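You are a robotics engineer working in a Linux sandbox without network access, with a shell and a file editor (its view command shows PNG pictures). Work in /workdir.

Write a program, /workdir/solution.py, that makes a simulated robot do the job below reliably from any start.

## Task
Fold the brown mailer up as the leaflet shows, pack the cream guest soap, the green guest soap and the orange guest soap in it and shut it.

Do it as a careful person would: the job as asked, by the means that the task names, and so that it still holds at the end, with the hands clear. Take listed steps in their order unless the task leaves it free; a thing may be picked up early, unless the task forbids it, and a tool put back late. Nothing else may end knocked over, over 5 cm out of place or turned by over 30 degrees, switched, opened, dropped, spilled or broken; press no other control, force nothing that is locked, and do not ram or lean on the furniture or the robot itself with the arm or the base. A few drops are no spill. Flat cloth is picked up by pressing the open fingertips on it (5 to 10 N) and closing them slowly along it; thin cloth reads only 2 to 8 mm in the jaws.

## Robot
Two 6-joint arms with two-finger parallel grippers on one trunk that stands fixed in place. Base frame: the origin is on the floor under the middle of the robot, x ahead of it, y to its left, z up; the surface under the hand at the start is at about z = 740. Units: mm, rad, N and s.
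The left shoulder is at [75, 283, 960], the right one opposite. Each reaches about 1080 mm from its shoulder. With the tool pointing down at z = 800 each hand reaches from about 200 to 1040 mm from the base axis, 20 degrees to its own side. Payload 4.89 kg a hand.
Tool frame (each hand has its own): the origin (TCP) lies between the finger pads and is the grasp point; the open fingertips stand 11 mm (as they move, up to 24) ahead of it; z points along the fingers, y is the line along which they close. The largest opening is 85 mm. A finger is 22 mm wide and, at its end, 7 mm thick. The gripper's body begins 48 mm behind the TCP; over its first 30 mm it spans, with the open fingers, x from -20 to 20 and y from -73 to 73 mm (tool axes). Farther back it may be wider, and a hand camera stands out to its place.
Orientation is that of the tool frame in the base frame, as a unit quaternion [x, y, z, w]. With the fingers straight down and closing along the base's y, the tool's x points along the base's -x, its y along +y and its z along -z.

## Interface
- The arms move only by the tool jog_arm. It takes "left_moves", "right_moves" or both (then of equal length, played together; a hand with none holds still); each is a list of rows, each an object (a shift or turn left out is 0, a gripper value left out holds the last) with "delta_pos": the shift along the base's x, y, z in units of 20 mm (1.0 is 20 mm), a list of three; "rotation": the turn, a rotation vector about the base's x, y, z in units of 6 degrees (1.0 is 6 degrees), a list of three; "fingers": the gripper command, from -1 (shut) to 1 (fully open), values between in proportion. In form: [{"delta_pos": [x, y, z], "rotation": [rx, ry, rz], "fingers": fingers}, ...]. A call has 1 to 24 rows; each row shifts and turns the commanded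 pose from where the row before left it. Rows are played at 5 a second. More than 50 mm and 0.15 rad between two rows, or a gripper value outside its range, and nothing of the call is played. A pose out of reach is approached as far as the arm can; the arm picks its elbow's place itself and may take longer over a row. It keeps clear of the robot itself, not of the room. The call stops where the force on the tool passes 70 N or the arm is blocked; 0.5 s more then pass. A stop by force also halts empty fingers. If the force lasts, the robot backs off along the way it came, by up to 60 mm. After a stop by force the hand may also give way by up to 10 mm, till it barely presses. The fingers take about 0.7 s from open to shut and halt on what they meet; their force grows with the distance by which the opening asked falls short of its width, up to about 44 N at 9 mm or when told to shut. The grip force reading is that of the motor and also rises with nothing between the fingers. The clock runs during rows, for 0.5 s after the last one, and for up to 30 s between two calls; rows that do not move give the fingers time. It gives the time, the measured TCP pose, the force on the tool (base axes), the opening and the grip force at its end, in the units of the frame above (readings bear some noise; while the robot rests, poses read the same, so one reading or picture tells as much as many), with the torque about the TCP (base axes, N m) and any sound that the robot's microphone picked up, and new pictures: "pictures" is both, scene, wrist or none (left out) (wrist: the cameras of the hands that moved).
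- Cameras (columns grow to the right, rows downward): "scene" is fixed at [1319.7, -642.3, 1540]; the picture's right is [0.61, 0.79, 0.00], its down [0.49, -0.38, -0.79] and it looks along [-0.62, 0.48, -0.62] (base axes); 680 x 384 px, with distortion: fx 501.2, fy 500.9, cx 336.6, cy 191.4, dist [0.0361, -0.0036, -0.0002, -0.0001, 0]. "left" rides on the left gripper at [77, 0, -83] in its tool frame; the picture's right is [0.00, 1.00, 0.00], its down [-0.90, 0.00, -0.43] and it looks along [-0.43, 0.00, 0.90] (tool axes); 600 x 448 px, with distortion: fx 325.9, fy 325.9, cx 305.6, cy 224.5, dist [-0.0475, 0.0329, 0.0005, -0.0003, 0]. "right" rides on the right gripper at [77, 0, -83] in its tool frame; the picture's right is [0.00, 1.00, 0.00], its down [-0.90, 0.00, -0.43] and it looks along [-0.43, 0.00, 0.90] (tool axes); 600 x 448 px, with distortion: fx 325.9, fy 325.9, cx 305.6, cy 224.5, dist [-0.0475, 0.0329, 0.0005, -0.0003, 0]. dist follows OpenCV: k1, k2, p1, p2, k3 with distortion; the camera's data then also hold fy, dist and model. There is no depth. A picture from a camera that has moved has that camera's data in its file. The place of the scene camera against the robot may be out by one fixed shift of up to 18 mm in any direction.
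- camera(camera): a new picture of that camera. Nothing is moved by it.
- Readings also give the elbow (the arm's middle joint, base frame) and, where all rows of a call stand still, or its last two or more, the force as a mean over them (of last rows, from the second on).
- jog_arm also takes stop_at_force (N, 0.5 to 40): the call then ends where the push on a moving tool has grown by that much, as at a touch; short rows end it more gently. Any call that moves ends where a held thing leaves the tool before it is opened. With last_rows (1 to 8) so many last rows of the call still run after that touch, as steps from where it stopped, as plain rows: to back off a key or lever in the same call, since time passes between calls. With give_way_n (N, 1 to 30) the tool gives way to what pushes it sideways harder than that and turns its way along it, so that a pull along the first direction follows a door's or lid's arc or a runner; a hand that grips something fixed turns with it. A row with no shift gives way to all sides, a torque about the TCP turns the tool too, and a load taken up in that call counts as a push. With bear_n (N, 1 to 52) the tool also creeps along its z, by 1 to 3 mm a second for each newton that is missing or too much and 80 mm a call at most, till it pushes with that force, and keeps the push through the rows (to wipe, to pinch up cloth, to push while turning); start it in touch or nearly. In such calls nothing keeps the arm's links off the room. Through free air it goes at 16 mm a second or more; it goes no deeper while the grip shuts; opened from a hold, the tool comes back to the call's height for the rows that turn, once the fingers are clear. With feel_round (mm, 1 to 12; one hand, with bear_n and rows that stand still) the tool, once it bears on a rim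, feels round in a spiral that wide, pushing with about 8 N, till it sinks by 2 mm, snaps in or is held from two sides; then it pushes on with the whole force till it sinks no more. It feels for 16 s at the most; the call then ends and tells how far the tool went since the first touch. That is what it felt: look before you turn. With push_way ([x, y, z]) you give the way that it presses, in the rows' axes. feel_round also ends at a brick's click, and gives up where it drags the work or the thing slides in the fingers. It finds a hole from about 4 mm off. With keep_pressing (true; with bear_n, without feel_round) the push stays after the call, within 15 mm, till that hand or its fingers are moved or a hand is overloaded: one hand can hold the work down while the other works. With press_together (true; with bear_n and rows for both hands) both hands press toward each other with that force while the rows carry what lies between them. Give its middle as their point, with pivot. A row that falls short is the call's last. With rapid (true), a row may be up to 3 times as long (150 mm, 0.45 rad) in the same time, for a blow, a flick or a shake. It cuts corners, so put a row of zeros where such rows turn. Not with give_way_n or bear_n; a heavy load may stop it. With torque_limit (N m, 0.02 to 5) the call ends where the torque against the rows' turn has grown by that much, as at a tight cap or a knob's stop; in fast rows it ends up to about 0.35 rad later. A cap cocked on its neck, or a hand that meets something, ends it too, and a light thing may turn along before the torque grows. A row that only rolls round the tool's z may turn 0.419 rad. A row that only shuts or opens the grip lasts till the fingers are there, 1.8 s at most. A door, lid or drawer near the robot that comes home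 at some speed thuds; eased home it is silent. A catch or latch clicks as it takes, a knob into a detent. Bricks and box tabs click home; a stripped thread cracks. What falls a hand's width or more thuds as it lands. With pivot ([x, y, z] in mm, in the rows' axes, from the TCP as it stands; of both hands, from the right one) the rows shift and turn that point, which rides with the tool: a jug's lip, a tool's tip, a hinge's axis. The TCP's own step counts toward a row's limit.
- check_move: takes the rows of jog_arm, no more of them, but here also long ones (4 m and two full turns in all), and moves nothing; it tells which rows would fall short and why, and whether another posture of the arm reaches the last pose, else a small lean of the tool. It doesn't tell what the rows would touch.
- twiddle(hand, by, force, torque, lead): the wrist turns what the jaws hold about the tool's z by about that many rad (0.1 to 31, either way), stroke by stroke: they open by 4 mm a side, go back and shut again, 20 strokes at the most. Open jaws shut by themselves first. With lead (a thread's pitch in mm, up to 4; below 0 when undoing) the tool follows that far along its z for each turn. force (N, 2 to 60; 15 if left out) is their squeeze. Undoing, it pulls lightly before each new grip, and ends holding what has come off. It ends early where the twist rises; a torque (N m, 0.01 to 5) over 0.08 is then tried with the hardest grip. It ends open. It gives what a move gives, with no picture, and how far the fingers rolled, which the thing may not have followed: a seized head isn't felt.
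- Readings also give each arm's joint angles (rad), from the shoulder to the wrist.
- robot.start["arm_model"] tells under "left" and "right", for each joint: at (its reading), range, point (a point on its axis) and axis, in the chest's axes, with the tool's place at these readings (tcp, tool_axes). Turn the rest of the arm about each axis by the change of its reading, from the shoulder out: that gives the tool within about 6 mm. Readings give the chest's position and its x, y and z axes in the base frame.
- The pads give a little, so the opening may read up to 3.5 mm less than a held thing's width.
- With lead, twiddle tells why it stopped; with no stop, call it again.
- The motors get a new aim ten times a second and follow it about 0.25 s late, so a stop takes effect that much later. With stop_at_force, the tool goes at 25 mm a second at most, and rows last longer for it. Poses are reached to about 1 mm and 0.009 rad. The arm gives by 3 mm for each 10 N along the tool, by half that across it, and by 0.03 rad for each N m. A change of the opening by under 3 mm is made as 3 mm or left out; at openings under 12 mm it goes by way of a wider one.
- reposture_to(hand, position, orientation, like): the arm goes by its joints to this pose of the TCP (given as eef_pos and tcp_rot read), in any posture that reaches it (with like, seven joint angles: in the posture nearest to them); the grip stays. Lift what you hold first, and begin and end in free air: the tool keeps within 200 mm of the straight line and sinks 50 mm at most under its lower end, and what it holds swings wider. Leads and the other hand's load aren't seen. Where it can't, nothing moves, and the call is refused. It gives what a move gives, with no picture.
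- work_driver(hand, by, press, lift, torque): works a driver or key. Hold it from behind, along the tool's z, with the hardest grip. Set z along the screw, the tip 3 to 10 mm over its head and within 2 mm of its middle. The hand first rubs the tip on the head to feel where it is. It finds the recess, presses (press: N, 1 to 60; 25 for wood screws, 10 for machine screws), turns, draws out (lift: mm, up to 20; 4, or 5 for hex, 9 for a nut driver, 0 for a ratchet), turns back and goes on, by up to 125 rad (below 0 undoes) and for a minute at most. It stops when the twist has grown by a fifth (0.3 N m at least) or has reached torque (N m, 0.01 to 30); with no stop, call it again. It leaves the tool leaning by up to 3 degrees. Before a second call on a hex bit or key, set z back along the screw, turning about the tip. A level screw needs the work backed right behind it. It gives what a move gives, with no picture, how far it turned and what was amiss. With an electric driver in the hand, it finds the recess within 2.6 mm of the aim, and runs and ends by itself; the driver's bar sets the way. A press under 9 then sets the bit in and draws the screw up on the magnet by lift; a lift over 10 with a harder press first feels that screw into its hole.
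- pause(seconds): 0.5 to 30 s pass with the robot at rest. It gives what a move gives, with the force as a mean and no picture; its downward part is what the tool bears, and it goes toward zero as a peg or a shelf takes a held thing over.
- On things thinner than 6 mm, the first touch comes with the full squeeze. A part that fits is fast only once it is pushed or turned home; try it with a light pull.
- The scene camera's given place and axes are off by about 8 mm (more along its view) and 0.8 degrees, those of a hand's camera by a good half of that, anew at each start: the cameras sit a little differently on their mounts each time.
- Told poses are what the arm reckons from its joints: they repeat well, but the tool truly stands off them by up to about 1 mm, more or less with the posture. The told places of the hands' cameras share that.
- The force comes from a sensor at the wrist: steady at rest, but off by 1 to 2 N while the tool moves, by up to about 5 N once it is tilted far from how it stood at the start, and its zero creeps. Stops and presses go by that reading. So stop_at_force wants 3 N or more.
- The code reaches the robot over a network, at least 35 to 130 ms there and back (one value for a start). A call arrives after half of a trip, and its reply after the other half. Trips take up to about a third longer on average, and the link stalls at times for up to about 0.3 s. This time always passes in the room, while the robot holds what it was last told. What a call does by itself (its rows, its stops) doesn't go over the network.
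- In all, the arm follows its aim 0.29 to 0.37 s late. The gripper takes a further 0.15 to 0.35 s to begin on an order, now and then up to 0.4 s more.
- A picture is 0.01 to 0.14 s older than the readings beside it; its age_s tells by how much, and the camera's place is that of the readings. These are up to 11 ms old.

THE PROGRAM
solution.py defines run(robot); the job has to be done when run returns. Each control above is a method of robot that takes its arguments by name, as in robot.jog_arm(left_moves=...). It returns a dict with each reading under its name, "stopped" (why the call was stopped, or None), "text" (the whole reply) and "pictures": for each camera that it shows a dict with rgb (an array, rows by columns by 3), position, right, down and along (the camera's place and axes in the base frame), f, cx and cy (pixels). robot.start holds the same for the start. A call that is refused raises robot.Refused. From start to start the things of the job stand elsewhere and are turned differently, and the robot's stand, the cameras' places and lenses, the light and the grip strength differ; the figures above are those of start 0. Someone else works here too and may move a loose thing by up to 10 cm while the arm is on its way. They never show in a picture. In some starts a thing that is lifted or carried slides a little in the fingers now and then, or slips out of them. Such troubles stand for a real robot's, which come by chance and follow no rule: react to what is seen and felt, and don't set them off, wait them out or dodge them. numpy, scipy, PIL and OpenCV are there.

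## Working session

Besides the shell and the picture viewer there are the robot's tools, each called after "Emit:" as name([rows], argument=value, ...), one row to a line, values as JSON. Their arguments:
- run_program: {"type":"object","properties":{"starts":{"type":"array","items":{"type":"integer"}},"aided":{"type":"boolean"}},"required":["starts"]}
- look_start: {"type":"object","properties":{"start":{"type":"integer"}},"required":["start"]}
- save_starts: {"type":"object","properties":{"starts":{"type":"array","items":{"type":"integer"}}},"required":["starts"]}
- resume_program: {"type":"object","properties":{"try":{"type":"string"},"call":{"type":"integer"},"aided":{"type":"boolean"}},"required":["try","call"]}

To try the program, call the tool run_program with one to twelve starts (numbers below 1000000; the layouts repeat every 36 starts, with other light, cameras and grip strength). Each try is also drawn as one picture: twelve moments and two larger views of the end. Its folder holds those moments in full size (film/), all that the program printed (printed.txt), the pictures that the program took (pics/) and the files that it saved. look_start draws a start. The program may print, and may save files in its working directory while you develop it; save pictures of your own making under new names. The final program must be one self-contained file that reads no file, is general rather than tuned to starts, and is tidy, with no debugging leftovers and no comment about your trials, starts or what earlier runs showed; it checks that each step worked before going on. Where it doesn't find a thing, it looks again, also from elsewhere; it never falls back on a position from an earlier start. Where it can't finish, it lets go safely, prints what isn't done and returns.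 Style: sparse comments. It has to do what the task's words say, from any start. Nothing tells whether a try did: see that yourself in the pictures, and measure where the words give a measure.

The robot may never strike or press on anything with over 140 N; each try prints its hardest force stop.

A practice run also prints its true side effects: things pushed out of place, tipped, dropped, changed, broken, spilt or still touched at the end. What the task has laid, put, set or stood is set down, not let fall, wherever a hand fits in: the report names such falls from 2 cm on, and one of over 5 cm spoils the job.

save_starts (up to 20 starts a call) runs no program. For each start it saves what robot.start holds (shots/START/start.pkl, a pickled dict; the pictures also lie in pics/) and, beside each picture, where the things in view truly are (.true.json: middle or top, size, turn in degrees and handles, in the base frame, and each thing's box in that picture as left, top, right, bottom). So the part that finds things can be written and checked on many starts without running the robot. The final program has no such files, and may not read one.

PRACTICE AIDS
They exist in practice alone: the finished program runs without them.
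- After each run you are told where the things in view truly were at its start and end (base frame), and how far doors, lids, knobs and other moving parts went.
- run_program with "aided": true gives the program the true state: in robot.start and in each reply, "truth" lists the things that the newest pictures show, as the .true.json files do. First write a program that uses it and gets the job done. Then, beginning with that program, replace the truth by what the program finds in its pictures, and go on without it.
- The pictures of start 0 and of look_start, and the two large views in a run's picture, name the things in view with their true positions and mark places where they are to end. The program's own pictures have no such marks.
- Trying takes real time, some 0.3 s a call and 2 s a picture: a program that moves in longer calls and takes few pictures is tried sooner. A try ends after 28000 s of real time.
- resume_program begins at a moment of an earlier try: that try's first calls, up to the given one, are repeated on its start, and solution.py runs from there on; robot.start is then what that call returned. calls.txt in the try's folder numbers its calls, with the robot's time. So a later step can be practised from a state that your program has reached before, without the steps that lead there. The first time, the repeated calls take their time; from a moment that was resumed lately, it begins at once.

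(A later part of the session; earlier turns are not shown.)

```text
truly, at the start (base frame, mm): brown mailer middle [790.0, -110.0, 741.0], turned 90.0 degrees; cream guest soap middle [725.0, 332.0, 755.0], turned 139.0 degrees; brown mailer inside top [786.0, -110.0, 743.0], turned 90.0 degrees; green guest soap middle [675.0, 277.0, 755.0], turned 134.0 degrees; orange guest soap middle [624.0, 223.0, 755.0], turned 138.0 degrees; brown mailer left lid wing middle [624.0, -216.0, 741.0], turned to 0.0 degrees (shut 90.0, open 0.0); brown mailer left back ear middle [708.0, -230.0, 741.0], turned to 0.0 degrees (shut 90.0, open 0.0); brown mailer lid middle [626.0, -110.0, 741.0], turned to -0.0 degrees (shut 90.0, open 0.0); brown mailer tuck flap middle [548.0, -110.0, 741.0], turned to -0.0 degrees (shut 90.0, open 0.0); guest soap tray middle [675.0, 277.0, 746.0], turned 137.0 degrees; brown mailer back wall middle [707.0, -110.0, 741.0], turned to -0.0 degrees (shut 90.0, open 0.0); brown mailer left outer wall middle [790.0, -235.0, 741.0], turned to -0.0 degrees (shut 90.0, open 0.0); brown mailer left wall top middle [790.0, -265.0, 741.0], turned to 0.0 degrees (shut 90.0, open 0.0); brown mailer left inner wall middle [790.0, -294.0, 741.0], turned to 0.0 degrees (shut 90.0, open 0.0); brown mailer right lid wing middle [624.0, -4.0, 741.0], turned to 0.0 degrees (shut 90.0, open 0.0); mailer leaflet middle [532.0, -553.0, 873.0], turned 91.0 degrees
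truly, at the end (base frame, mm): brown mailer middle [445.0, 20.0, 741.0], turned 90.0 degrees; cream guest soap middle [443.0, -38.0, 754.0], turned 0.0 degrees; brown mailer inside top [441.0, 20.0, 743.0], turned 90.0 degrees; green guest soap middle [442.0, 76.0, 754.0], turned 2.0 degrees; orange guest soap middle [442.0, 19.0, 754.0], turned 1.0 degrees; brown mailer left wall top middle [446.0, -76.0, 794.0], turned to 93.5 degrees (shut 90.0, open 0.0); mailer leaflet middle [532.0, -553.0, 873.0], turned 91.0 degrees; brown mailer left outer wall middle [446.0, -79.0, 768.0], turned to 89.5 degrees (shut 90.0, open 0.0); brown mailer left lid wing middle [445.0, -68.0, 773.0], turned to 88.8 degrees (shut 90.0, open 0.0); brown mailer left inner wall middle [446.0, -72.0, 768.0], turned to 85.8 degrees (shut 90.0, open 0.0); guest soap tray middle [681.0, 284.0, 746.0], turned 137.0 degrees; brown mailer lid middle [445.0, 20.0, 792.0], turned to 91.4 degrees (shut 90.0, open 0.0)
truly, parts that move: brown mailer left lid wing turns from 90 (shut) to 0 (open) degrees: 0 at the start, -3.1 to 143.1 on the way, 88.8 at the end; brown mailer left back ear turns from 90 (shut) to 0 (open) degrees: 0 at the start, -29.9 to 153 on the way, 89.5 at the end; brown mailer lid turns from 90 (shut) to 0 (open) degrees: -0 at the start, -1.5 to 91.4 on the way, 91.4 at the end; brown mailer tuck flap turns from 90 (shut) to 0 (open) degrees: -0 at the start, -0 to 110.6 on the way, 88.1 at the end; brown mailer back wall turns from 90 (shut) to 0 (open) degrees: -0 at the start, -0.1 to 148.6 on the way, 91 at the end; brown mailer left outer wall turns from 90 (shut) to 0 (open) degrees: -0 at the start, -0.1 to 90.5 on the way, 89.5 at the end; brown mailer left wall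 top turns from 90 (shut) to 0 (open) degrees: 0 at the start, -1.9 to 98.3 on the way, 93.5 at the end; brown mailer left inner wall turns from 90 (shut) to 0 (open) degrees: 0 at the start, 0 to 108.2 on the way, 85.8 at the end
The mailer is folded, holds the three soaps and is shut.

start 1016: the program ran to its end; ended at 1089 s after 428 calls; force stops 0; side effects: none; picture: runs/082_start1016/film.png
truly, at the start (base frame, mm): brown mailer middle [890.0, -210.0, 741.0], turned 90.0 degrees; cream guest soap middle [917.0, 259.0, 755.0], turned -179.0 degrees; brown mailer inside top [886.0, -210.0, 743.0], turned 90.0 degrees; green guest soap middle [916.0, 185.0, 755.0], turned 176.0 degrees; orange guest soap middle [914.0, 111.0, 755.0], turned 180.0 degrees; brown mailer lid middle [725.0, -210.0, 741.0], turned to -0.0 degrees (shut 90.0, open 0.0); brown mailer tuck flap middle [648.0, -210.0, 741.0], turned to -0.0 degrees (shut 90.0, open 0.0); brown mailer left lid wing middle [724.0, -316.0, 741.0], turned to 0.0 degrees (shut 90.0, open 0.0); brown mailer back wall middle [807.0, -210.0, 741.0], turned to -0.0 degrees (shut 90.0, open 0.0); brown mailer right lid wing middle [724.0, -104.0, 741.0], turned to 0.0 degrees (shut 90.0, open 0.0); brown mailer left back ear middle [808.0, -330.0, 741.0], turned to 0.0 degrees (shut 90.0, open 0.0); brown mailer right back ear middle [808.0, -91.0, 741.0], turned to 0.0 degrees (shut 90.0, open 0.0); brown mailer left outer wall middle [890.0, -335.0, 741.0], turned to -0.0 degrees (shut 90.0, open 0.0); brown mailer left wall top middle [890.0, -365.0, 741.0], turned to 0.0 degrees (shut 90.0, open 0.0); brown mailer left inner wall middle [890.0, -394.0, 741.0], turned to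 0.0 degrees (shut 90.0, open 0.0); brown mailer right outer wall middle [890.0, -85.0, 741.0], turned to -0.0 degrees (shut 90.0, open 0.0)
truly, at the end (base frame, mm): brown mailer middle [545.0, 5.0, 741.0], turned 91.0 degrees; cream guest soap middle [543.0, -49.0, 754.0], turned 2.0 degrees; brown mailer inside top [541.0, 4.0, 743.0], turned 91.0 degrees; green guest soap middle [541.0, 56.0, 754.0], turned 1.0 degrees; orange guest soap middle [541.0, 2.0, 754.0], turned -2.0 degrees; brown mailer left wall top middle [547.0, -91.0, 794.0], turned to 92.2 degrees (shut 90.0, open 0.0); brown mailer left outer wall middle [547.0, -94.0, 768.0], turned to 89.5 degrees (shut 90.0, open 0.0); brown mailer left lid wing middle [546.0, -83.0, 773.0], turned to 88.8 degrees (shut 90.0, open 0.0); brown mailer left inner wall middle [547.0, -87.0, 768.0], turned to 87.1 degrees (shut 90.0, open 0.0); brown mailer lid middle [544.0, 5.0, 792.0], turned to 91.5 degrees (shut 90.0, open 0.0); mailer leaflet middle [607.0, -650.0, 873.0], turned 93.0 degrees
truly, parts that move: brown mailer lid turns from 90 (shut) to 0 (open) degrees: -0 at the start, -1.4 to 91.5 on the way, 91.5 at the end; brown mailer tuck flap turns from 90 (shut) to 0 (open) degrees: -0 at the start, -0 to 111 on the way, 88 at the end; brown mailer left lid wing turns from 90 (shut) to 0 (open) degrees: 0 at the start, -2.8 to 143.7 on the way, 88.8 at the end; brown mailer back wall turns from 90 (shut) to 0 (open) degrees: -0 at the start, -0.1 to 146.9 on the way, 90.9 at the end; brown mailer right lid wing turns from 90 (shut) to 0 (open) degrees: 0 at the start, -13.4 to 142.5 on the way, 88.8 at the end; brown mailer left back ear turns from 90 (shut) to 0 (open) degrees: 0 at the start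, -25.5 to 152.6 on the way, 89.5 at the end; brown mailer right back ear turns from 90 (shut) to 0 (open) degrees: 0 at the start, -25.5 to 154.1 on the way, 89.5 at the end; brown mailer left outer wall turns from 90 (shut) to 0 (open) degrees: -0 at the start, -0.1 to 90.5 on the way, 89.5 at the end
The mailer is folded, holds the three soaps and is shut.

start 1017: the program ran to its end; ended at 1091 s after 417 calls; force stops 0; side effects: none; picture: runs/082_start1017/film.png
truly, at the start (base frame, mm): brown mailer middle [740.0, -110.0, 741.0], turned 90.0 degrees; cream guest soap middle [840.0, 192.0, 755.0], turned 22.0 degrees; brown mailer inside top [736.0, -110.0, 743.0], turned 90.0 degrees; green guest soap middle [814.0, 261.0, 755.0], turned 17.0 degrees; orange guest soap middle [788.0, 330.0, 755.0], turned 21.0 degrees; brown mailer left lid wing middle [574.0, -216.0, 741.0], turned to 0.0 degrees (shut 90.0, open 0.0); brown mailer tuck flap middle [498.0, -110.0, 741.0], turned to -0.0 degrees (shut 90.0, open 0.0); brown mailer lid middle [576.0, -110.0, 741.0], turned to -0.0 degrees (shut 90.0, open 0.0); brown mailer left back ear middle [658.0, -230.0, 741.0], turned to 0.0 degrees (shut 90.0, open 0.0); brown mailer back wall middle [657.0, -110.0, 741.0], turned to -0.0 degrees (shut 90.0, open 0.0); brown mailer right lid wing middle [574.0, -4.0, 741.0], turned to 0.0 degrees (shut 90.0, open 0.0); brown mailer left outer wall middle [740.0, -235.0, 741.0], turned to -0.0 degrees (shut 90.0, open 0.0); brown mailer left wall top middle [740.0, -265.0, 741.0], turned to 0.0 degrees (shut 90.0, open 0.0); brown mailer left inner wall middle [740.0, -294.0, 741.0], turned to 0.0 degrees (shut 90.0, open 0.0);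 brown mailer right back ear middle [658.0, 10.0, 741.0], turned to 0.0 degrees (shut 90.0, open 0.0); guest soap tray middle [814.0, 261.0, 746.0], turned 20.0 degrees
truly, at the end (base frame, mm): brown mailer middle [426.0, 7.0, 741.0], turned 90.0 degrees; cream guest soap middle [421.0, -49.0, 754.0], turned -179.0 degrees; brown mailer inside top [422.0, 7.0, 743.0], turned 90.0 degrees; green guest soap middle [417.0, 64.0, 754.0], turned -177.0 degrees; orange guest soap middle [421.0, 6.0, 754.0], turned -180.0 degrees; mailer leaflet middle [487.0, -549.0, 873.0], turned 89.0 degrees; brown mailer left wall top middle [426.0, -88.0, 794.0], turned to 93.6 degrees (shut 90.0, open 0.0); brown mailer left outer wall middle [426.0, -91.0, 768.0], turned to 89.5 degrees (shut 90.0, open 0.0); brown mailer left lid wing middle [426.0, -80.0, 773.0], turned to 88.8 degrees (shut 90.0, open 0.0); brown mailer left inner wall middle [426.0, -84.0, 768.0], turned to 85.7 degrees (shut 90.0, open 0.0); brown mailer lid middle [425.0, 7.0, 792.0], turned to 91.3 degrees (shut 90.0, open 0.0)
truly, parts that move: brown mailer left lid wing turns from 90 (shut) to 0 (open) degrees: 0 at the start, -2.9 to 145.1 on the way, 88.8 at the end; brown mailer tuck flap turns from 90 (shut) to 0 (open) degrees: -0 at the start, -0 to 115.2 on the way, 88.1 at the end; brown mailer lid turns from 90 (shut) to 0 (open) degrees: -0 at the start, -1.5 to 91.4 on the way, 91.3 at the end; brown mailer left back ear turns from 90 (shut) to 0 (open) degrees: 0 at the start, -27.8 to 153.4 on the way, 89.5 at the end; brown mailer back wall turns from 90 (shut) to 0 (open) degrees: -0 at the start, -0.1 to 147.9 on the way, 91.1 at the end; brown mailer right lid wing turns from 90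 (shut) to 0 (open) degrees: 0 at the start, -17.5 to 146.4 on the way, 88.8 at the end; brown mailer left outer wall turns from 90 (shut) to 0 (open) degrees: -0 at the start, -0.1 to 90.5 on the way, 89.5 at the end; brown mailer left wall top turns from 90 (shut) to 0 (open) degrees: 0 at the start, -2.2 to 98.4 on the way, 93.6 at the end
The mailer is folded, holds the three soaps and is shut.

start 1018: the program ran to its end; ended at 1112 s after 421 calls; force stops 0; side effects: none; picture: runs/082_start1018/film.png
truly, at the start (base frame, mm): brown mailer middle [740.0, -110.0, 741.0], turned 90.0 degrees; cream guest soap middle [672.0, 354.0, 755.0], turned 149.0 degrees; brown mailer inside top [736.0, -110.0, 743.0], turned 90.0 degrees; green guest soap middle [631.0, 292.0, 755.0], turned 144.0 degrees; orange guest soap middle [591.0, 230.0, 755.0], turned 148.0 degrees; brown mailer left lid wing middle [574.0, -216.0, 741.0], turned to 0.0 degrees (shut 90.0, open 0.0); brown mailer tuck flap middle [498.0, -110.0, 741.0], turned to -0.0 degrees (shut 90.0, open 0.0); brown mailer lid middle [576.0, -110.0, 741.0], turned to -0.0 degrees (shut 90.0, open 0.0); brown mailer left back ear middle [658.0, -230.0, 741.0], turned to 0.0 degrees (shut 90.0, open 0.0); brown mailer back wall middle [657.0, -110.0, 741.0], turned to -0.0 degrees (shut 90.0, open 0.0); brown mailer right lid wing middle [574.0, -4.0, 741.0], turned to 0.0 degrees (shut 90.0, open 0.0); guest soap tray middle [631.0, 292.0, 746.0], turned 147.0 degrees; brown mailer left outer wall middle [740.0, -235.0, 741.0], turned to -0.0 degrees (shut 90.0, open 0.0); brown mailer left wall top middle [740.0, -265.0, 741.0], turned to 0.0 degrees (shut 90.0, open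 0.0); brown mailer right back ear middle [658.0, 10.0, 741.0], turned to 0.0 degrees (shut 90.0, open 0.0); brown mailer left inner wall middle [740.0, -294.0, 741.0], turned to 0.0 degrees (shut 90.0, open 0.0)
truly, at the end (base frame, mm): brown mailer middle [428.0, -17.0, 741.0], turned 91.0 degrees; cream guest soap middle [423.0, -73.0, 754.0], turned -3.0 degrees; brown mailer inside top [424.0, -17.0, 743.0], turned 91.0 degrees; green guest soap middle [421.0, 40.0, 754.0], turned 3.0 degrees; orange guest soap middle [424.0, -16.0, 754.0], turned -3.0 degrees; mailer leaflet middle [467.0, -548.0, 873.0], turned 88.0 degrees; brown mailer left wall top middle [429.0, -112.0, 794.0], turned to 93.6 degrees (shut 90.0, open 0.0); brown mailer left outer wall middle [429.0, -115.0, 768.0], turned to 89.5 degrees (shut 90.0, open 0.0); brown mailer left lid wing middle [428.0, -104.0, 773.0], turned to 88.8 degrees (shut 90.0, open 0.0); brown mailer left inner wall middle [429.0, -108.0, 768.0], turned to 85.6 degrees (shut 90.0, open 0.0); guest soap tray middle [635.0, 299.0, 746.0], turned 147.0 degrees; brown mailer lid middle [427.0, -17.0, 792.0], turned to 91.4 degrees (shut 90.0, open 0.0)
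truly, parts that move: brown mailer left lid wing turns from 90 (shut) to 0 (open) degrees: 0 at the start, -1.5 to 142.3 on the way, 88.8 at the end; brown mailer tuck flap turns from 90 (shut) to 0 (open) degrees: -0 at the start, -0 to 109.7 on the way, 88.1 at the end; brown mailer lid turns from 90 (shut) to 0 (open) degrees: -0 at the start, -1.5 to 91.4 on the way, 91.4 at the end; brown mailer left back ear turns from 90 (shut) to 0 (open) degrees: 0 at the start, -27.8 to 151.5 on the way, 89.5 at the end; brown mailer back wall turns from 90 (shut) to 0 (open) degrees: -0 at the start, -0.1 to 148 on the way, 91 at the end; brown mailer right lid wing turns from 90 (shut) to 0 (open) degrees: 0 at the start, -12.9 to 143.3 on the way, 88.8 at the end; brown mailer left outer wall turns from 90 (shut) to 0 (open) degrees: -0 at the start, -0.1 to 90.5 on the way, 89.5 at the end; brown mailer left wall top turns from 90 (shut) to 0 (open) degrees: 0 at the start, -2.1 to 98.4 on the way, 93.6 at the end
The mailer is folded, holds the three soaps and is shut.

start 1019: the program ran to its end; ended at 1102 s after 421 calls; force stops 0; side effects: none; picture: runs/082_start1019/film.png
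truly, at the start (base frame, mm): brown mailer middle [790.0, -160.0, 741.0], turned 90.0 degrees; cream guest soap middle [751.0, 158.0, 755.0], turned -75.0 degrees; brown mailer inside top [786.0, -160.0, 743.0], turned 90.0 degrees; green guest soap middle [824.0, 174.0, 755.0], turned -80.0 degrees; orange guest soap middle [896.0, 191.0, 755.0], turned -76.0 degrees; brown mailer left lid wing middle [624.0, -266.0, 741.0], turned to 0.0 degrees (shut 90.0, open 0.0); brown mailer tuck flap middle [548.0, -160.0, 741.0], turned to -0.0 degrees (shut 90.0, open 0.0); brown mailer lid middle [625.0, -160.0, 741.0], turned to -0.0 degrees (shut 90.0, open 0.0); brown mailer left back ear middle [708.0, -280.0, 741.0], turned to 0.0 degrees (shut 90.0, open 0.0); brown mailer back wall middle [707.0, -160.0, 741.0], turned to -0.0 degrees (shut 90.0, open 0.0); brown mailer right lid wing middle [624.0, -54.0, 741.0], turned to 0.0 degrees (shut 90.0, open 0.0); brown mailer left outer wall middle [790.0, -285.0, 741.0], turned to -0.0 degrees (shut 90.0, open 0.0); brown mailer left wall top middle [790.0, -315.0, 741.0], turned to 0.0 degrees (shut 90.0, open 0.0); brown mailer left inner wall middle [790.0, -344.0, 741.0], turned to 0.0 degrees (shut 90.0, open 0.0); mailer leaflet middle [477.0, -597.0, 873.0], turned 91.0 degrees; brown mailer right back ear middle [708.0, -41.0, 741.0], turned to 0.0 degrees (shut 90.0, open 0.0)
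truly, at the end (base frame, mm): brown mailer middle [446.0, 21.0, 741.0], turned 90.0 degrees; cream guest soap middle [439.0, -35.0, 754.0], turned 177.0 degrees; brown mailer inside top [442.0, 21.0, 743.0], turned 90.0 degrees; green guest soap middle [444.0, 74.0, 754.0], turned 179.0 degrees; orange guest soap middle [443.0, 20.0, 754.0], turned 177.0 degrees; brown mailer left wall top middle [445.0, -74.0, 794.0], turned to 94.8 degrees (shut 90.0, open 0.0); brown mailer left outer wall middle [445.0, -78.0, 768.0], turned to 89.5 degrees (shut 90.0, open 0.0); brown mailer left lid wing middle [445.0, -67.0, 773.0], turned to 87.9 degrees (shut 90.0, open 0.0); brown mailer left inner wall middle [445.0, -71.0, 768.0], turned to 85.2 degrees (shut 90.0, open 0.0); mailer leaflet middle [477.0, -597.0, 873.0], turned 91.0 degrees; brown mailer lid middle [445.0, 21.0, 792.0], turned to 91.5 degrees (shut 90.0, open 0.0)
truly, parts that move: brown mailer left lid wing turns from 90 (shut) to 0 (open) degrees: 0 at the start, -3.3 to 141 on the way, 87.9 at the end; brown mailer tuck flap turns from 90 (shut) to 0 (open) degrees: -0 at the start, -0 to 114.7 on the way, 88 at the end; brown mailer lid turns from 90 (shut) to 0 (open) degrees: -0 at the start, -1.5 to 91.5 on the way, 91.5 at the end; brown mailer left back ear turns from 90 (shut) to 0 (open) degrees: 0 at the start, -27.8 to 152.7 on the way, 89.5 at the end; brown mailer back wall turns from 90 (shut) to 0 (open) degrees: -0 at the start, -0.1 to 147.9 on the way, 90.9 at the end; brown mailer right lid wing turns from 90 (shut) to 0 (open) degrees: 0 at the start, -12.6 to 142.3 on the way, 88.8 at the end; brown mailer left outer wall turns from 90 (shut) to 0 (open) degrees: -0 at the start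, -0.1 to 90.5 on the way, 89.5 at the end; brown mailer left wall top turns from 90 (shut) to 0 (open) degrees: 0 at the start, -2.1 to 97.7 on the way, 94.8 at the end
The mailer is folded, holds the three soaps and is shut.

start 1020: the program ran to its end; ended at 1076 s after 414 calls; force stops 0; side effects: none; picture: runs/082_start1020/film.png
truly, at the start (base frame, mm): brown mailer middle [840.0, -260.0, 741.0], turned 90.0 degrees; cream guest soap middle [730.0, 105.0, 755.0], turned -87.0 degrees; brown mailer inside top [836.0, -260.0, 743.0], turned 90.0 degrees; green guest soap middle [804.0, 106.0, 755.0], turned -92.0 degrees; orange guest soap middle [878.0, 107.0, 755.0], turned -88.0 degrees; brown mailer left lid wing middle [674.0, -366.0, 741.0], turned to 0.0 degrees (shut 90.0, open 0.0); brown mailer left back ear middle [758.0, -380.0, 741.0], turned to 0.0 degrees (shut 90.0, open 0.0); brown mailer lid middle [676.0, -260.0, 741.0], turned to -0.0 degrees (shut 90.0, open 0.0); brown mailer tuck flap middle [598.0, -260.0, 741.0], turned to -0.0 degrees (shut 90.0, open 0.0); brown mailer back wall middle [757.0, -260.0, 741.0], turned to -0.0 degrees (shut 90.0, open 0.0); brown mailer left outer wall middle [840.0, -385.0, 741.0], turned to -0.0 degrees (shut 90.0, open 0.0); brown mailer left wall top middle [840.0, -415.0, 741.0], turned to 0.0 degrees (shut 90.0, open 0.0); brown mailer left inner wall middle [840.0, -444.0, 741.0], turned to 0.0 degrees (shut 90.0, open 0.0); brown mailer right lid wing middle [674.0, -154.0, 741.0], turned to 0.0 degrees (shut 90.0, open 0.0); brown mailer right back ear middle [758.0, -140.0, 741.0], turned to 0.0 degrees (shut 90.0, open 0.0); brown mailer left front ear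 middle [922.0, -380.0, 741.0], turned to -0.0 degrees (shut 90.0, open 0.0)
truly, at the end (base frame, mm): brown mailer middle [527.0, -5.0, 741.0], turned 92.0 degrees; cream guest soap middle [526.0, -60.0, 754.0], turned -179.0 degrees; brown mailer inside top [523.0, -5.0, 743.0], turned 92.0 degrees; green guest soap middle [524.0, 50.0, 754.0], turned -179.0 degrees; orange guest soap middle [528.0, -5.0, 754.0], turned -178.0 degrees; brown mailer left wall top middle [529.0, -100.0, 794.0], turned to 93.3 degrees (shut 90.0, open 0.0); brown mailer left outer wall middle [530.0, -103.0, 768.0], turned to 89.5 degrees (shut 90.0, open 0.0); brown mailer left lid wing middle [529.0, -92.0, 773.0], turned to 88.8 degrees (shut 90.0, open 0.0); brown mailer left inner wall middle [529.0, -96.0, 768.0], turned to 85.9 degrees (shut 90.0, open 0.0); brown mailer lid middle [526.0, -5.0, 792.0], turned to 91.4 degrees (shut 90.0, open 0.0)
truly, parts that move: brown mailer left lid wing turns from 90 (shut) to 0 (open) degrees: 0 at the start, -3.3 to 142.9 on the way, 88.8 at the end; brown mailer left back ear turns from 90 (shut) to 0 (open) degrees: 0 at the start, -27.8 to 151.3 on the way, 89.5 at the end; brown mailer lid turns from 90 (shut) to 0 (open) degrees: -0 at the start, -1.5 to 91.4 on the way, 91.4 at the end; brown mailer tuck flap turns from 90 (shut) to 0 (open) degrees: -0 at the start, -0 to 112.1 on the way, 88.1 at the end; brown mailer back wall turns from 90 (shut) to 0 (open) degrees: -0 at the start, -0.1 to 147.9 on the way, 91 at the end; brown mailer left outer wall turns from 90 (shut) to 0 (open) degrees: -0 at the start, -0.1 to 90.5 on the way, 89.5 at the end; brown mailer left wall top turns from 90 (shut) to 0 (open) degrees: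 0 at the start, -2.2 to 97.7 on the way, 93.3 at the end; brown mailer left inner wall turns from 90 (shut) to 0 (open) degrees: 0 at the start, 0 to 109 on the way, 85.9 at the end
The mailer is folded, holds the three soaps and is shut.

start 1021: the program ran to its end; ended at 1118 s after 415 calls; force stops 0; side effects: none; picture: runs/082_start1021/film.png
truly, at the start (base frame, mm): brown mailer middle [740.0, -110.0, 741.0], turned 90.0 degrees; cream guest soap middle [709.0, 342.0, 755.0], turned -132.0 degrees; brown mailer inside top [736.0, -110.0, 743.0], turned 90.0 degrees; green guest soap middle [762.0, 291.0, 755.0], turned -137.0 degrees; orange guest soap middle [815.0, 239.0, 755.0], turned -133.0 degrees; brown mailer back wall middle [657.0, -110.0, 741.0], turned to -0.0 degrees (shut 90.0, open 0.0); brown mailer lid middle [576.0, -110.0, 741.0], turned to -0.0 degrees (shut 90.0, open 0.0); brown mailer left back ear middle [658.0, -230.0, 741.0], turned to 0.0 degrees (shut 90.0, open 0.0); brown mailer left lid wing middle [574.0, -216.0, 741.0], turned to 0.0 degrees (shut 90.0, open 0.0); brown mailer left outer wall middle [740.0, -235.0, 741.0], turned to -0.0 degrees (shut 90.0, open 0.0); brown mailer tuck flap middle [498.0, -110.0, 741.0], turned to -0.0 degrees (shut 90.0, open 0.0); brown mailer left wall top middle [740.0, -265.0, 741.0], turned to 0.0 degrees (shut 90.0, open 0.0); guest soap tray middle [762.0, 291.0, 746.0], turned -134.0 degrees; brown mailer right lid wing middle [574.0, -4.0, 741.0], turned to 0.0 degrees (shut 90.0, open 0.0); brown mailer right back ear middle [658.0, 10.0, 741.0], turned to 0.0 degrees (shut 90.0, open 0.0); brown mailer left inner wall middle [740.0, -294.0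, 741.0], turned to 0.0 degrees (shut 90.0, open 0.0)
truly, at the end (base frame, mm): brown mailer middle [425.0, 15.0, 741.0], turned 90.0 degrees; cream guest soap middle [424.0, -41.0, 754.0], turned 179.0 degrees; brown mailer inside top [421.0, 15.0, 743.0], turned 90.0 degrees; green guest soap middle [423.0, 72.0, 754.0], turned -179.0 degrees; orange guest soap middle [422.0, 15.0, 754.0], turned 179.0 degrees; mailer leaflet middle [441.0, -547.0, 873.0], turned 94.0 degrees; brown mailer left wall top middle [425.0, -80.0, 794.0], turned to 93.6 degrees (shut 90.0, open 0.0); brown mailer left outer wall middle [425.0, -84.0, 768.0], turned to 89.5 degrees (shut 90.0, open 0.0); brown mailer left lid wing middle [425.0, -72.0, 773.0], turned to 88.8 degrees (shut 90.0, open 0.0); brown mailer left inner wall middle [425.0, -76.0, 768.0], turned to 85.6 degrees (shut 90.0, open 0.0); brown mailer lid middle [425.0, 15.0, 792.0], turned to 91.4 degrees (shut 90.0, open 0.0)
truly, parts that move: brown mailer back wall turns from 90 (shut) to 0 (open) degrees: -0 at the start, -0.1 to 147.8 on the way, 91 at the end; brown mailer lid turns from 90 (shut) to 0 (open) degrees: -0 at the start, -1.5 to 91.5 on the way, 91.4 at the end; brown mailer left back ear turns from 90 (shut) to 0 (open) degrees: 0 at the start, -27.8 to 152 on the way, 89.5 at the end; brown mailer left lid wing turns from 90 (shut) to 0 (open) degrees: 0 at the start, -2 to 142 on the way, 88.8 at the end; brown mailer left outer wall turns from 90 (shut) to 0 (open) degrees: -0 at the start, -0.1 to 90.5 on the way, 89.5 at the end; brown mailer tuck flap turns from 90 (shut) to 0 (open) degrees: -0 at the start, -0 to 114.2 on the way, 88 at the end; brown mailer left wall top turns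 from 90 (shut) to 0 (open) degrees: 0 at the start, -2.3 to 98.1 on the way, 93.6 at the end; brown mailer right lid wing turns from 90 (shut) to 0 (open) degrees: 0 at the start, -13.1 to 146.5 on the way, 88.8 at the end
The mailer is folded, holds the three soaps and is shut.

start 1022: the program ran to its end; ended at 1053 s after 408 calls; force stops 0; side effects: none; picture: runs/082_start1022/film.png
truly, at the start (base frame, mm): brown mailer middle [790.0, -210.0, 741.0], turned 90.0 degrees; cream guest soap middle [622.0, 70.0, 755.0], turned -27.0 degrees; brown mailer inside top [786.0, -210.0, 743.0], turned 90.0 degrees; green guest soap middle [658.0, 135.0, 755.0], turned -32.0 degrees; orange guest soap middle [694.0, 200.0, 755.0], turned -28.0 degrees; brown mailer left back ear middle [708.0, -330.0, 741.0], turned to 0.0 degrees (shut 90.0, open 0.0); brown mailer left lid wing middle [624.0, -316.0, 741.0], turned to 0.0 degrees (shut 90.0, open 0.0); brown mailer left inner wall middle [790.0, -394.0, 741.0], turned to 0.0 degrees (shut 90.0, open 0.0); brown mailer left wall top middle [790.0, -365.0, 741.0], turned to 0.0 degrees (shut 90.0, open 0.0); brown mailer left outer wall middle [790.0, -335.0, 741.0], turned to -0.0 degrees (shut 90.0, open 0.0); guest soap tray middle [658.0, 135.0, 746.0], turned -29.0 degrees; mailer leaflet middle [540.0, -640.0, 873.0], turned 90.0 degrees; brown mailer back wall middle [707.0, -210.0, 741.0], turned to -0.0 degrees (shut 90.0, open 0.0); brown mailer lid middle [625.0, -210.0, 741.0], turned to -0.0 degrees (shut 90.0, open 0.0); brown mailer left front ear middle [872.0, -330.0, 741.0], turned to -0.0 degrees (shut 90.0, open 0.0); brown mailer tuck flap middle [548.0, -210.0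, 741.0], turned to -0.0 degrees (shut 90.0, open 0.0)
truly, at the end (base frame, mm): brown mailer middle [413.0, 4.0, 741.0], turned 90.0 degrees; cream guest soap middle [407.0, -54.0, 754.0], turned 178.0 degrees; brown mailer inside top [409.0, 4.0, 743.0], turned 90.0 degrees; green guest soap middle [409.0, 60.0, 754.0], turned -178.0 degrees; orange guest soap middle [410.0, 3.0, 754.0], turned -179.0 degrees; brown mailer left wall top middle [413.0, -91.0, 794.0], turned to 93.6 degrees (shut 90.0, open 0.0); brown mailer left outer wall middle [413.0, -94.0, 768.0], turned to 89.5 degrees (shut 90.0, open 0.0); brown mailer left lid wing middle [413.0, -83.0, 773.0], turned to 88.8 degrees (shut 90.0, open 0.0); brown mailer left inner wall middle [413.0, -87.0, 768.0], turned to 85.6 degrees (shut 90.0, open 0.0); mailer leaflet middle [540.0, -640.0, 873.0], turned 90.0 degrees; brown mailer lid middle [412.0, 4.0, 792.0], turned to 91.5 degrees (shut 90.0, open 0.0)
truly, parts that move: brown mailer left back ear turns from 90 (shut) to 0 (open) degrees: 0 at the start, -27.8 to 154.3 on the way, 89.5 at the end; brown mailer left lid wing turns from 90 (shut) to 0 (open) degrees: 0 at the start, -2.9 to 144 on the way, 88.8 at the end; brown mailer left inner wall turns from 90 (shut) to 0 (open) degrees: 0 at the start, 0 to 109.3 on the way, 85.6 at the end; brown mailer left wall top turns from 90 (shut) to 0 (open) degrees: 0 at the start, -0.9 to 98.5 on the way, 93.6 at the end; brown mailer left outer wall turns from 90 (shut) to 0 (open) degrees: -0 at the start, -0.2 to 90.5 on the way, 89.5 at the end; brown mailer back wall turns from 90 (shut) to 0 (open) degrees: -0 at the start, -0.1 to 148 on the way, 90.9 at the end; brown mailer lid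 turns from 90 (shut) to 0 (open) degrees: -0 at the start, -1.4 to 91.5 on the way, 91.5 at the end; brown mailer left front ear turns from 90 (shut) to 0 (open) degrees: -0 at the start, -28.4 to 146.6 on the way, 89.5 at the end
The mailer is folded, holds the three soaps and is shut.

start 1023: the program ran to its end; ended at 1072 s after 413 calls; force stops 0; side effects: none; picture: runs/082_start1023/film.png
truly, at the start (base frame, mm): brown mailer middle [840.0, -110.0, 741.0], turned 90.0 degrees; cream guest soap middle [855.0, 263.0, 755.0], turned -94.0 degrees; brown mailer inside top [836.0, -110.0, 743.0], turned 90.0 degrees; green guest soap middle [929.0, 255.0, 755.0], turned -99.0 degrees; orange guest soap middle [1003.0, 247.0, 755.0], turned -95.0 degrees; brown mailer tuck flap middle [598.0, -110.0, 741.0], turned to -0.0 degrees (shut 90.0, open 0.0); brown mailer lid middle [676.0, -110.0, 741.0], turned to -0.0 degrees (shut 90.0, open 0.0); brown mailer left lid wing middle [674.0, -216.0, 741.0], turned to 0.0 degrees (shut 90.0, open 0.0); brown mailer back wall middle [757.0, -110.0, 741.0], turned to -0.0 degrees (shut 90.0, open 0.0); brown mailer left back ear middle [758.0, -230.0, 741.0], turned to 0.0 degrees (shut 90.0, open 0.0); brown mailer right lid wing middle [674.0, -4.0, 741.0], turned to 0.0 degrees (shut 90.0, open 0.0); brown mailer right back ear middle [758.0, 9.0, 741.0], turned to 0.0 degrees (shut 90.0, open 0.0); brown mailer left outer wall middle [840.0, -235.0, 741.0], turned to -0.0 degrees (shut 90.0, open 0.0); brown mailer left wall top middle [840.0, -265.0, 741.0], turned to 0.0 degrees (shut 90.0, open 0.0); brown mailer left inner wall middle [840.0, -294.0, 741.0], turned to 0.0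 degrees (shut 90.0, open 0.0); brown mailer right outer wall middle [840.0, 15.0, 741.0], turned to -0.0 degrees (shut 90.0, open 0.0)
truly, at the end (base frame, mm): brown mailer middle [464.0, 3.0, 741.0], turned 91.0 degrees; cream guest soap middle [461.0, -56.0, 754.0], turned 179.0 degrees; brown mailer inside top [460.0, 3.0, 743.0], turned 91.0 degrees; green guest soap middle [461.0, 61.0, 754.0], turned -179.0 degrees; orange guest soap middle [462.0, 3.0, 754.0], turned -180.0 degrees; mailer leaflet middle [543.0, -553.0, 873.0], turned 89.0 degrees; brown mailer left wall top middle [466.0, -92.0, 794.0], turned to 93.2 degrees (shut 90.0, open 0.0); brown mailer left outer wall middle [466.0, -96.0, 768.0], turned to 89.5 degrees (shut 90.0, open 0.0); brown mailer left lid wing middle [465.0, -84.0, 773.0], turned to 88.8 degrees (shut 90.0, open 0.0); brown mailer left inner wall middle [466.0, -88.0, 768.0], turned to 86.1 degrees (shut 90.0, open 0.0); brown mailer lid middle [463.0, 3.0, 792.0], turned to 91.5 degrees (shut 90.0, open 0.0)
truly, parts that move: brown mailer tuck flap turns from 90 (shut) to 0 (open) degrees: -0 at the start, -0 to 110.4 on the way, 88 at the end; brown mailer lid turns from 90 (shut) to 0 (open) degrees: -0 at the start, -1.4 to 91.5 on the way, 91.5 at the end; brown mailer left lid wing turns from 90 (shut) to 0 (open) degrees: 0 at the start, -3.4 to 144.1 on the way, 88.8 at the end; brown mailer back wall turns from 90 (shut) to 0 (open) degrees: -0 at the start, -0.1 to 147.1 on the way, 90.9 at the end; brown mailer left back ear turns from 90 (shut) to 0 (open) degrees: 0 at the start, -26.1 to 153.3 on the way, 89.5 at the end; brown mailer right lid wing turns from 90 (shut) to 0 (open) degrees: 0 at the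 start, -14.3 to 143.4 on the way, 88.8 at the end; brown mailer right back ear turns from 90 (shut) to 0 (open) degrees: 0 at the start, -26.1 to 154.9 on the way, 89.5 at the end; brown mailer left outer wall turns from 90 (shut) to 0 (open) degrees: -0 at the start, -0.1 to 90.5 on the way, 89.5 at the end
The mailer is folded, holds the three soaps and is shut.
```

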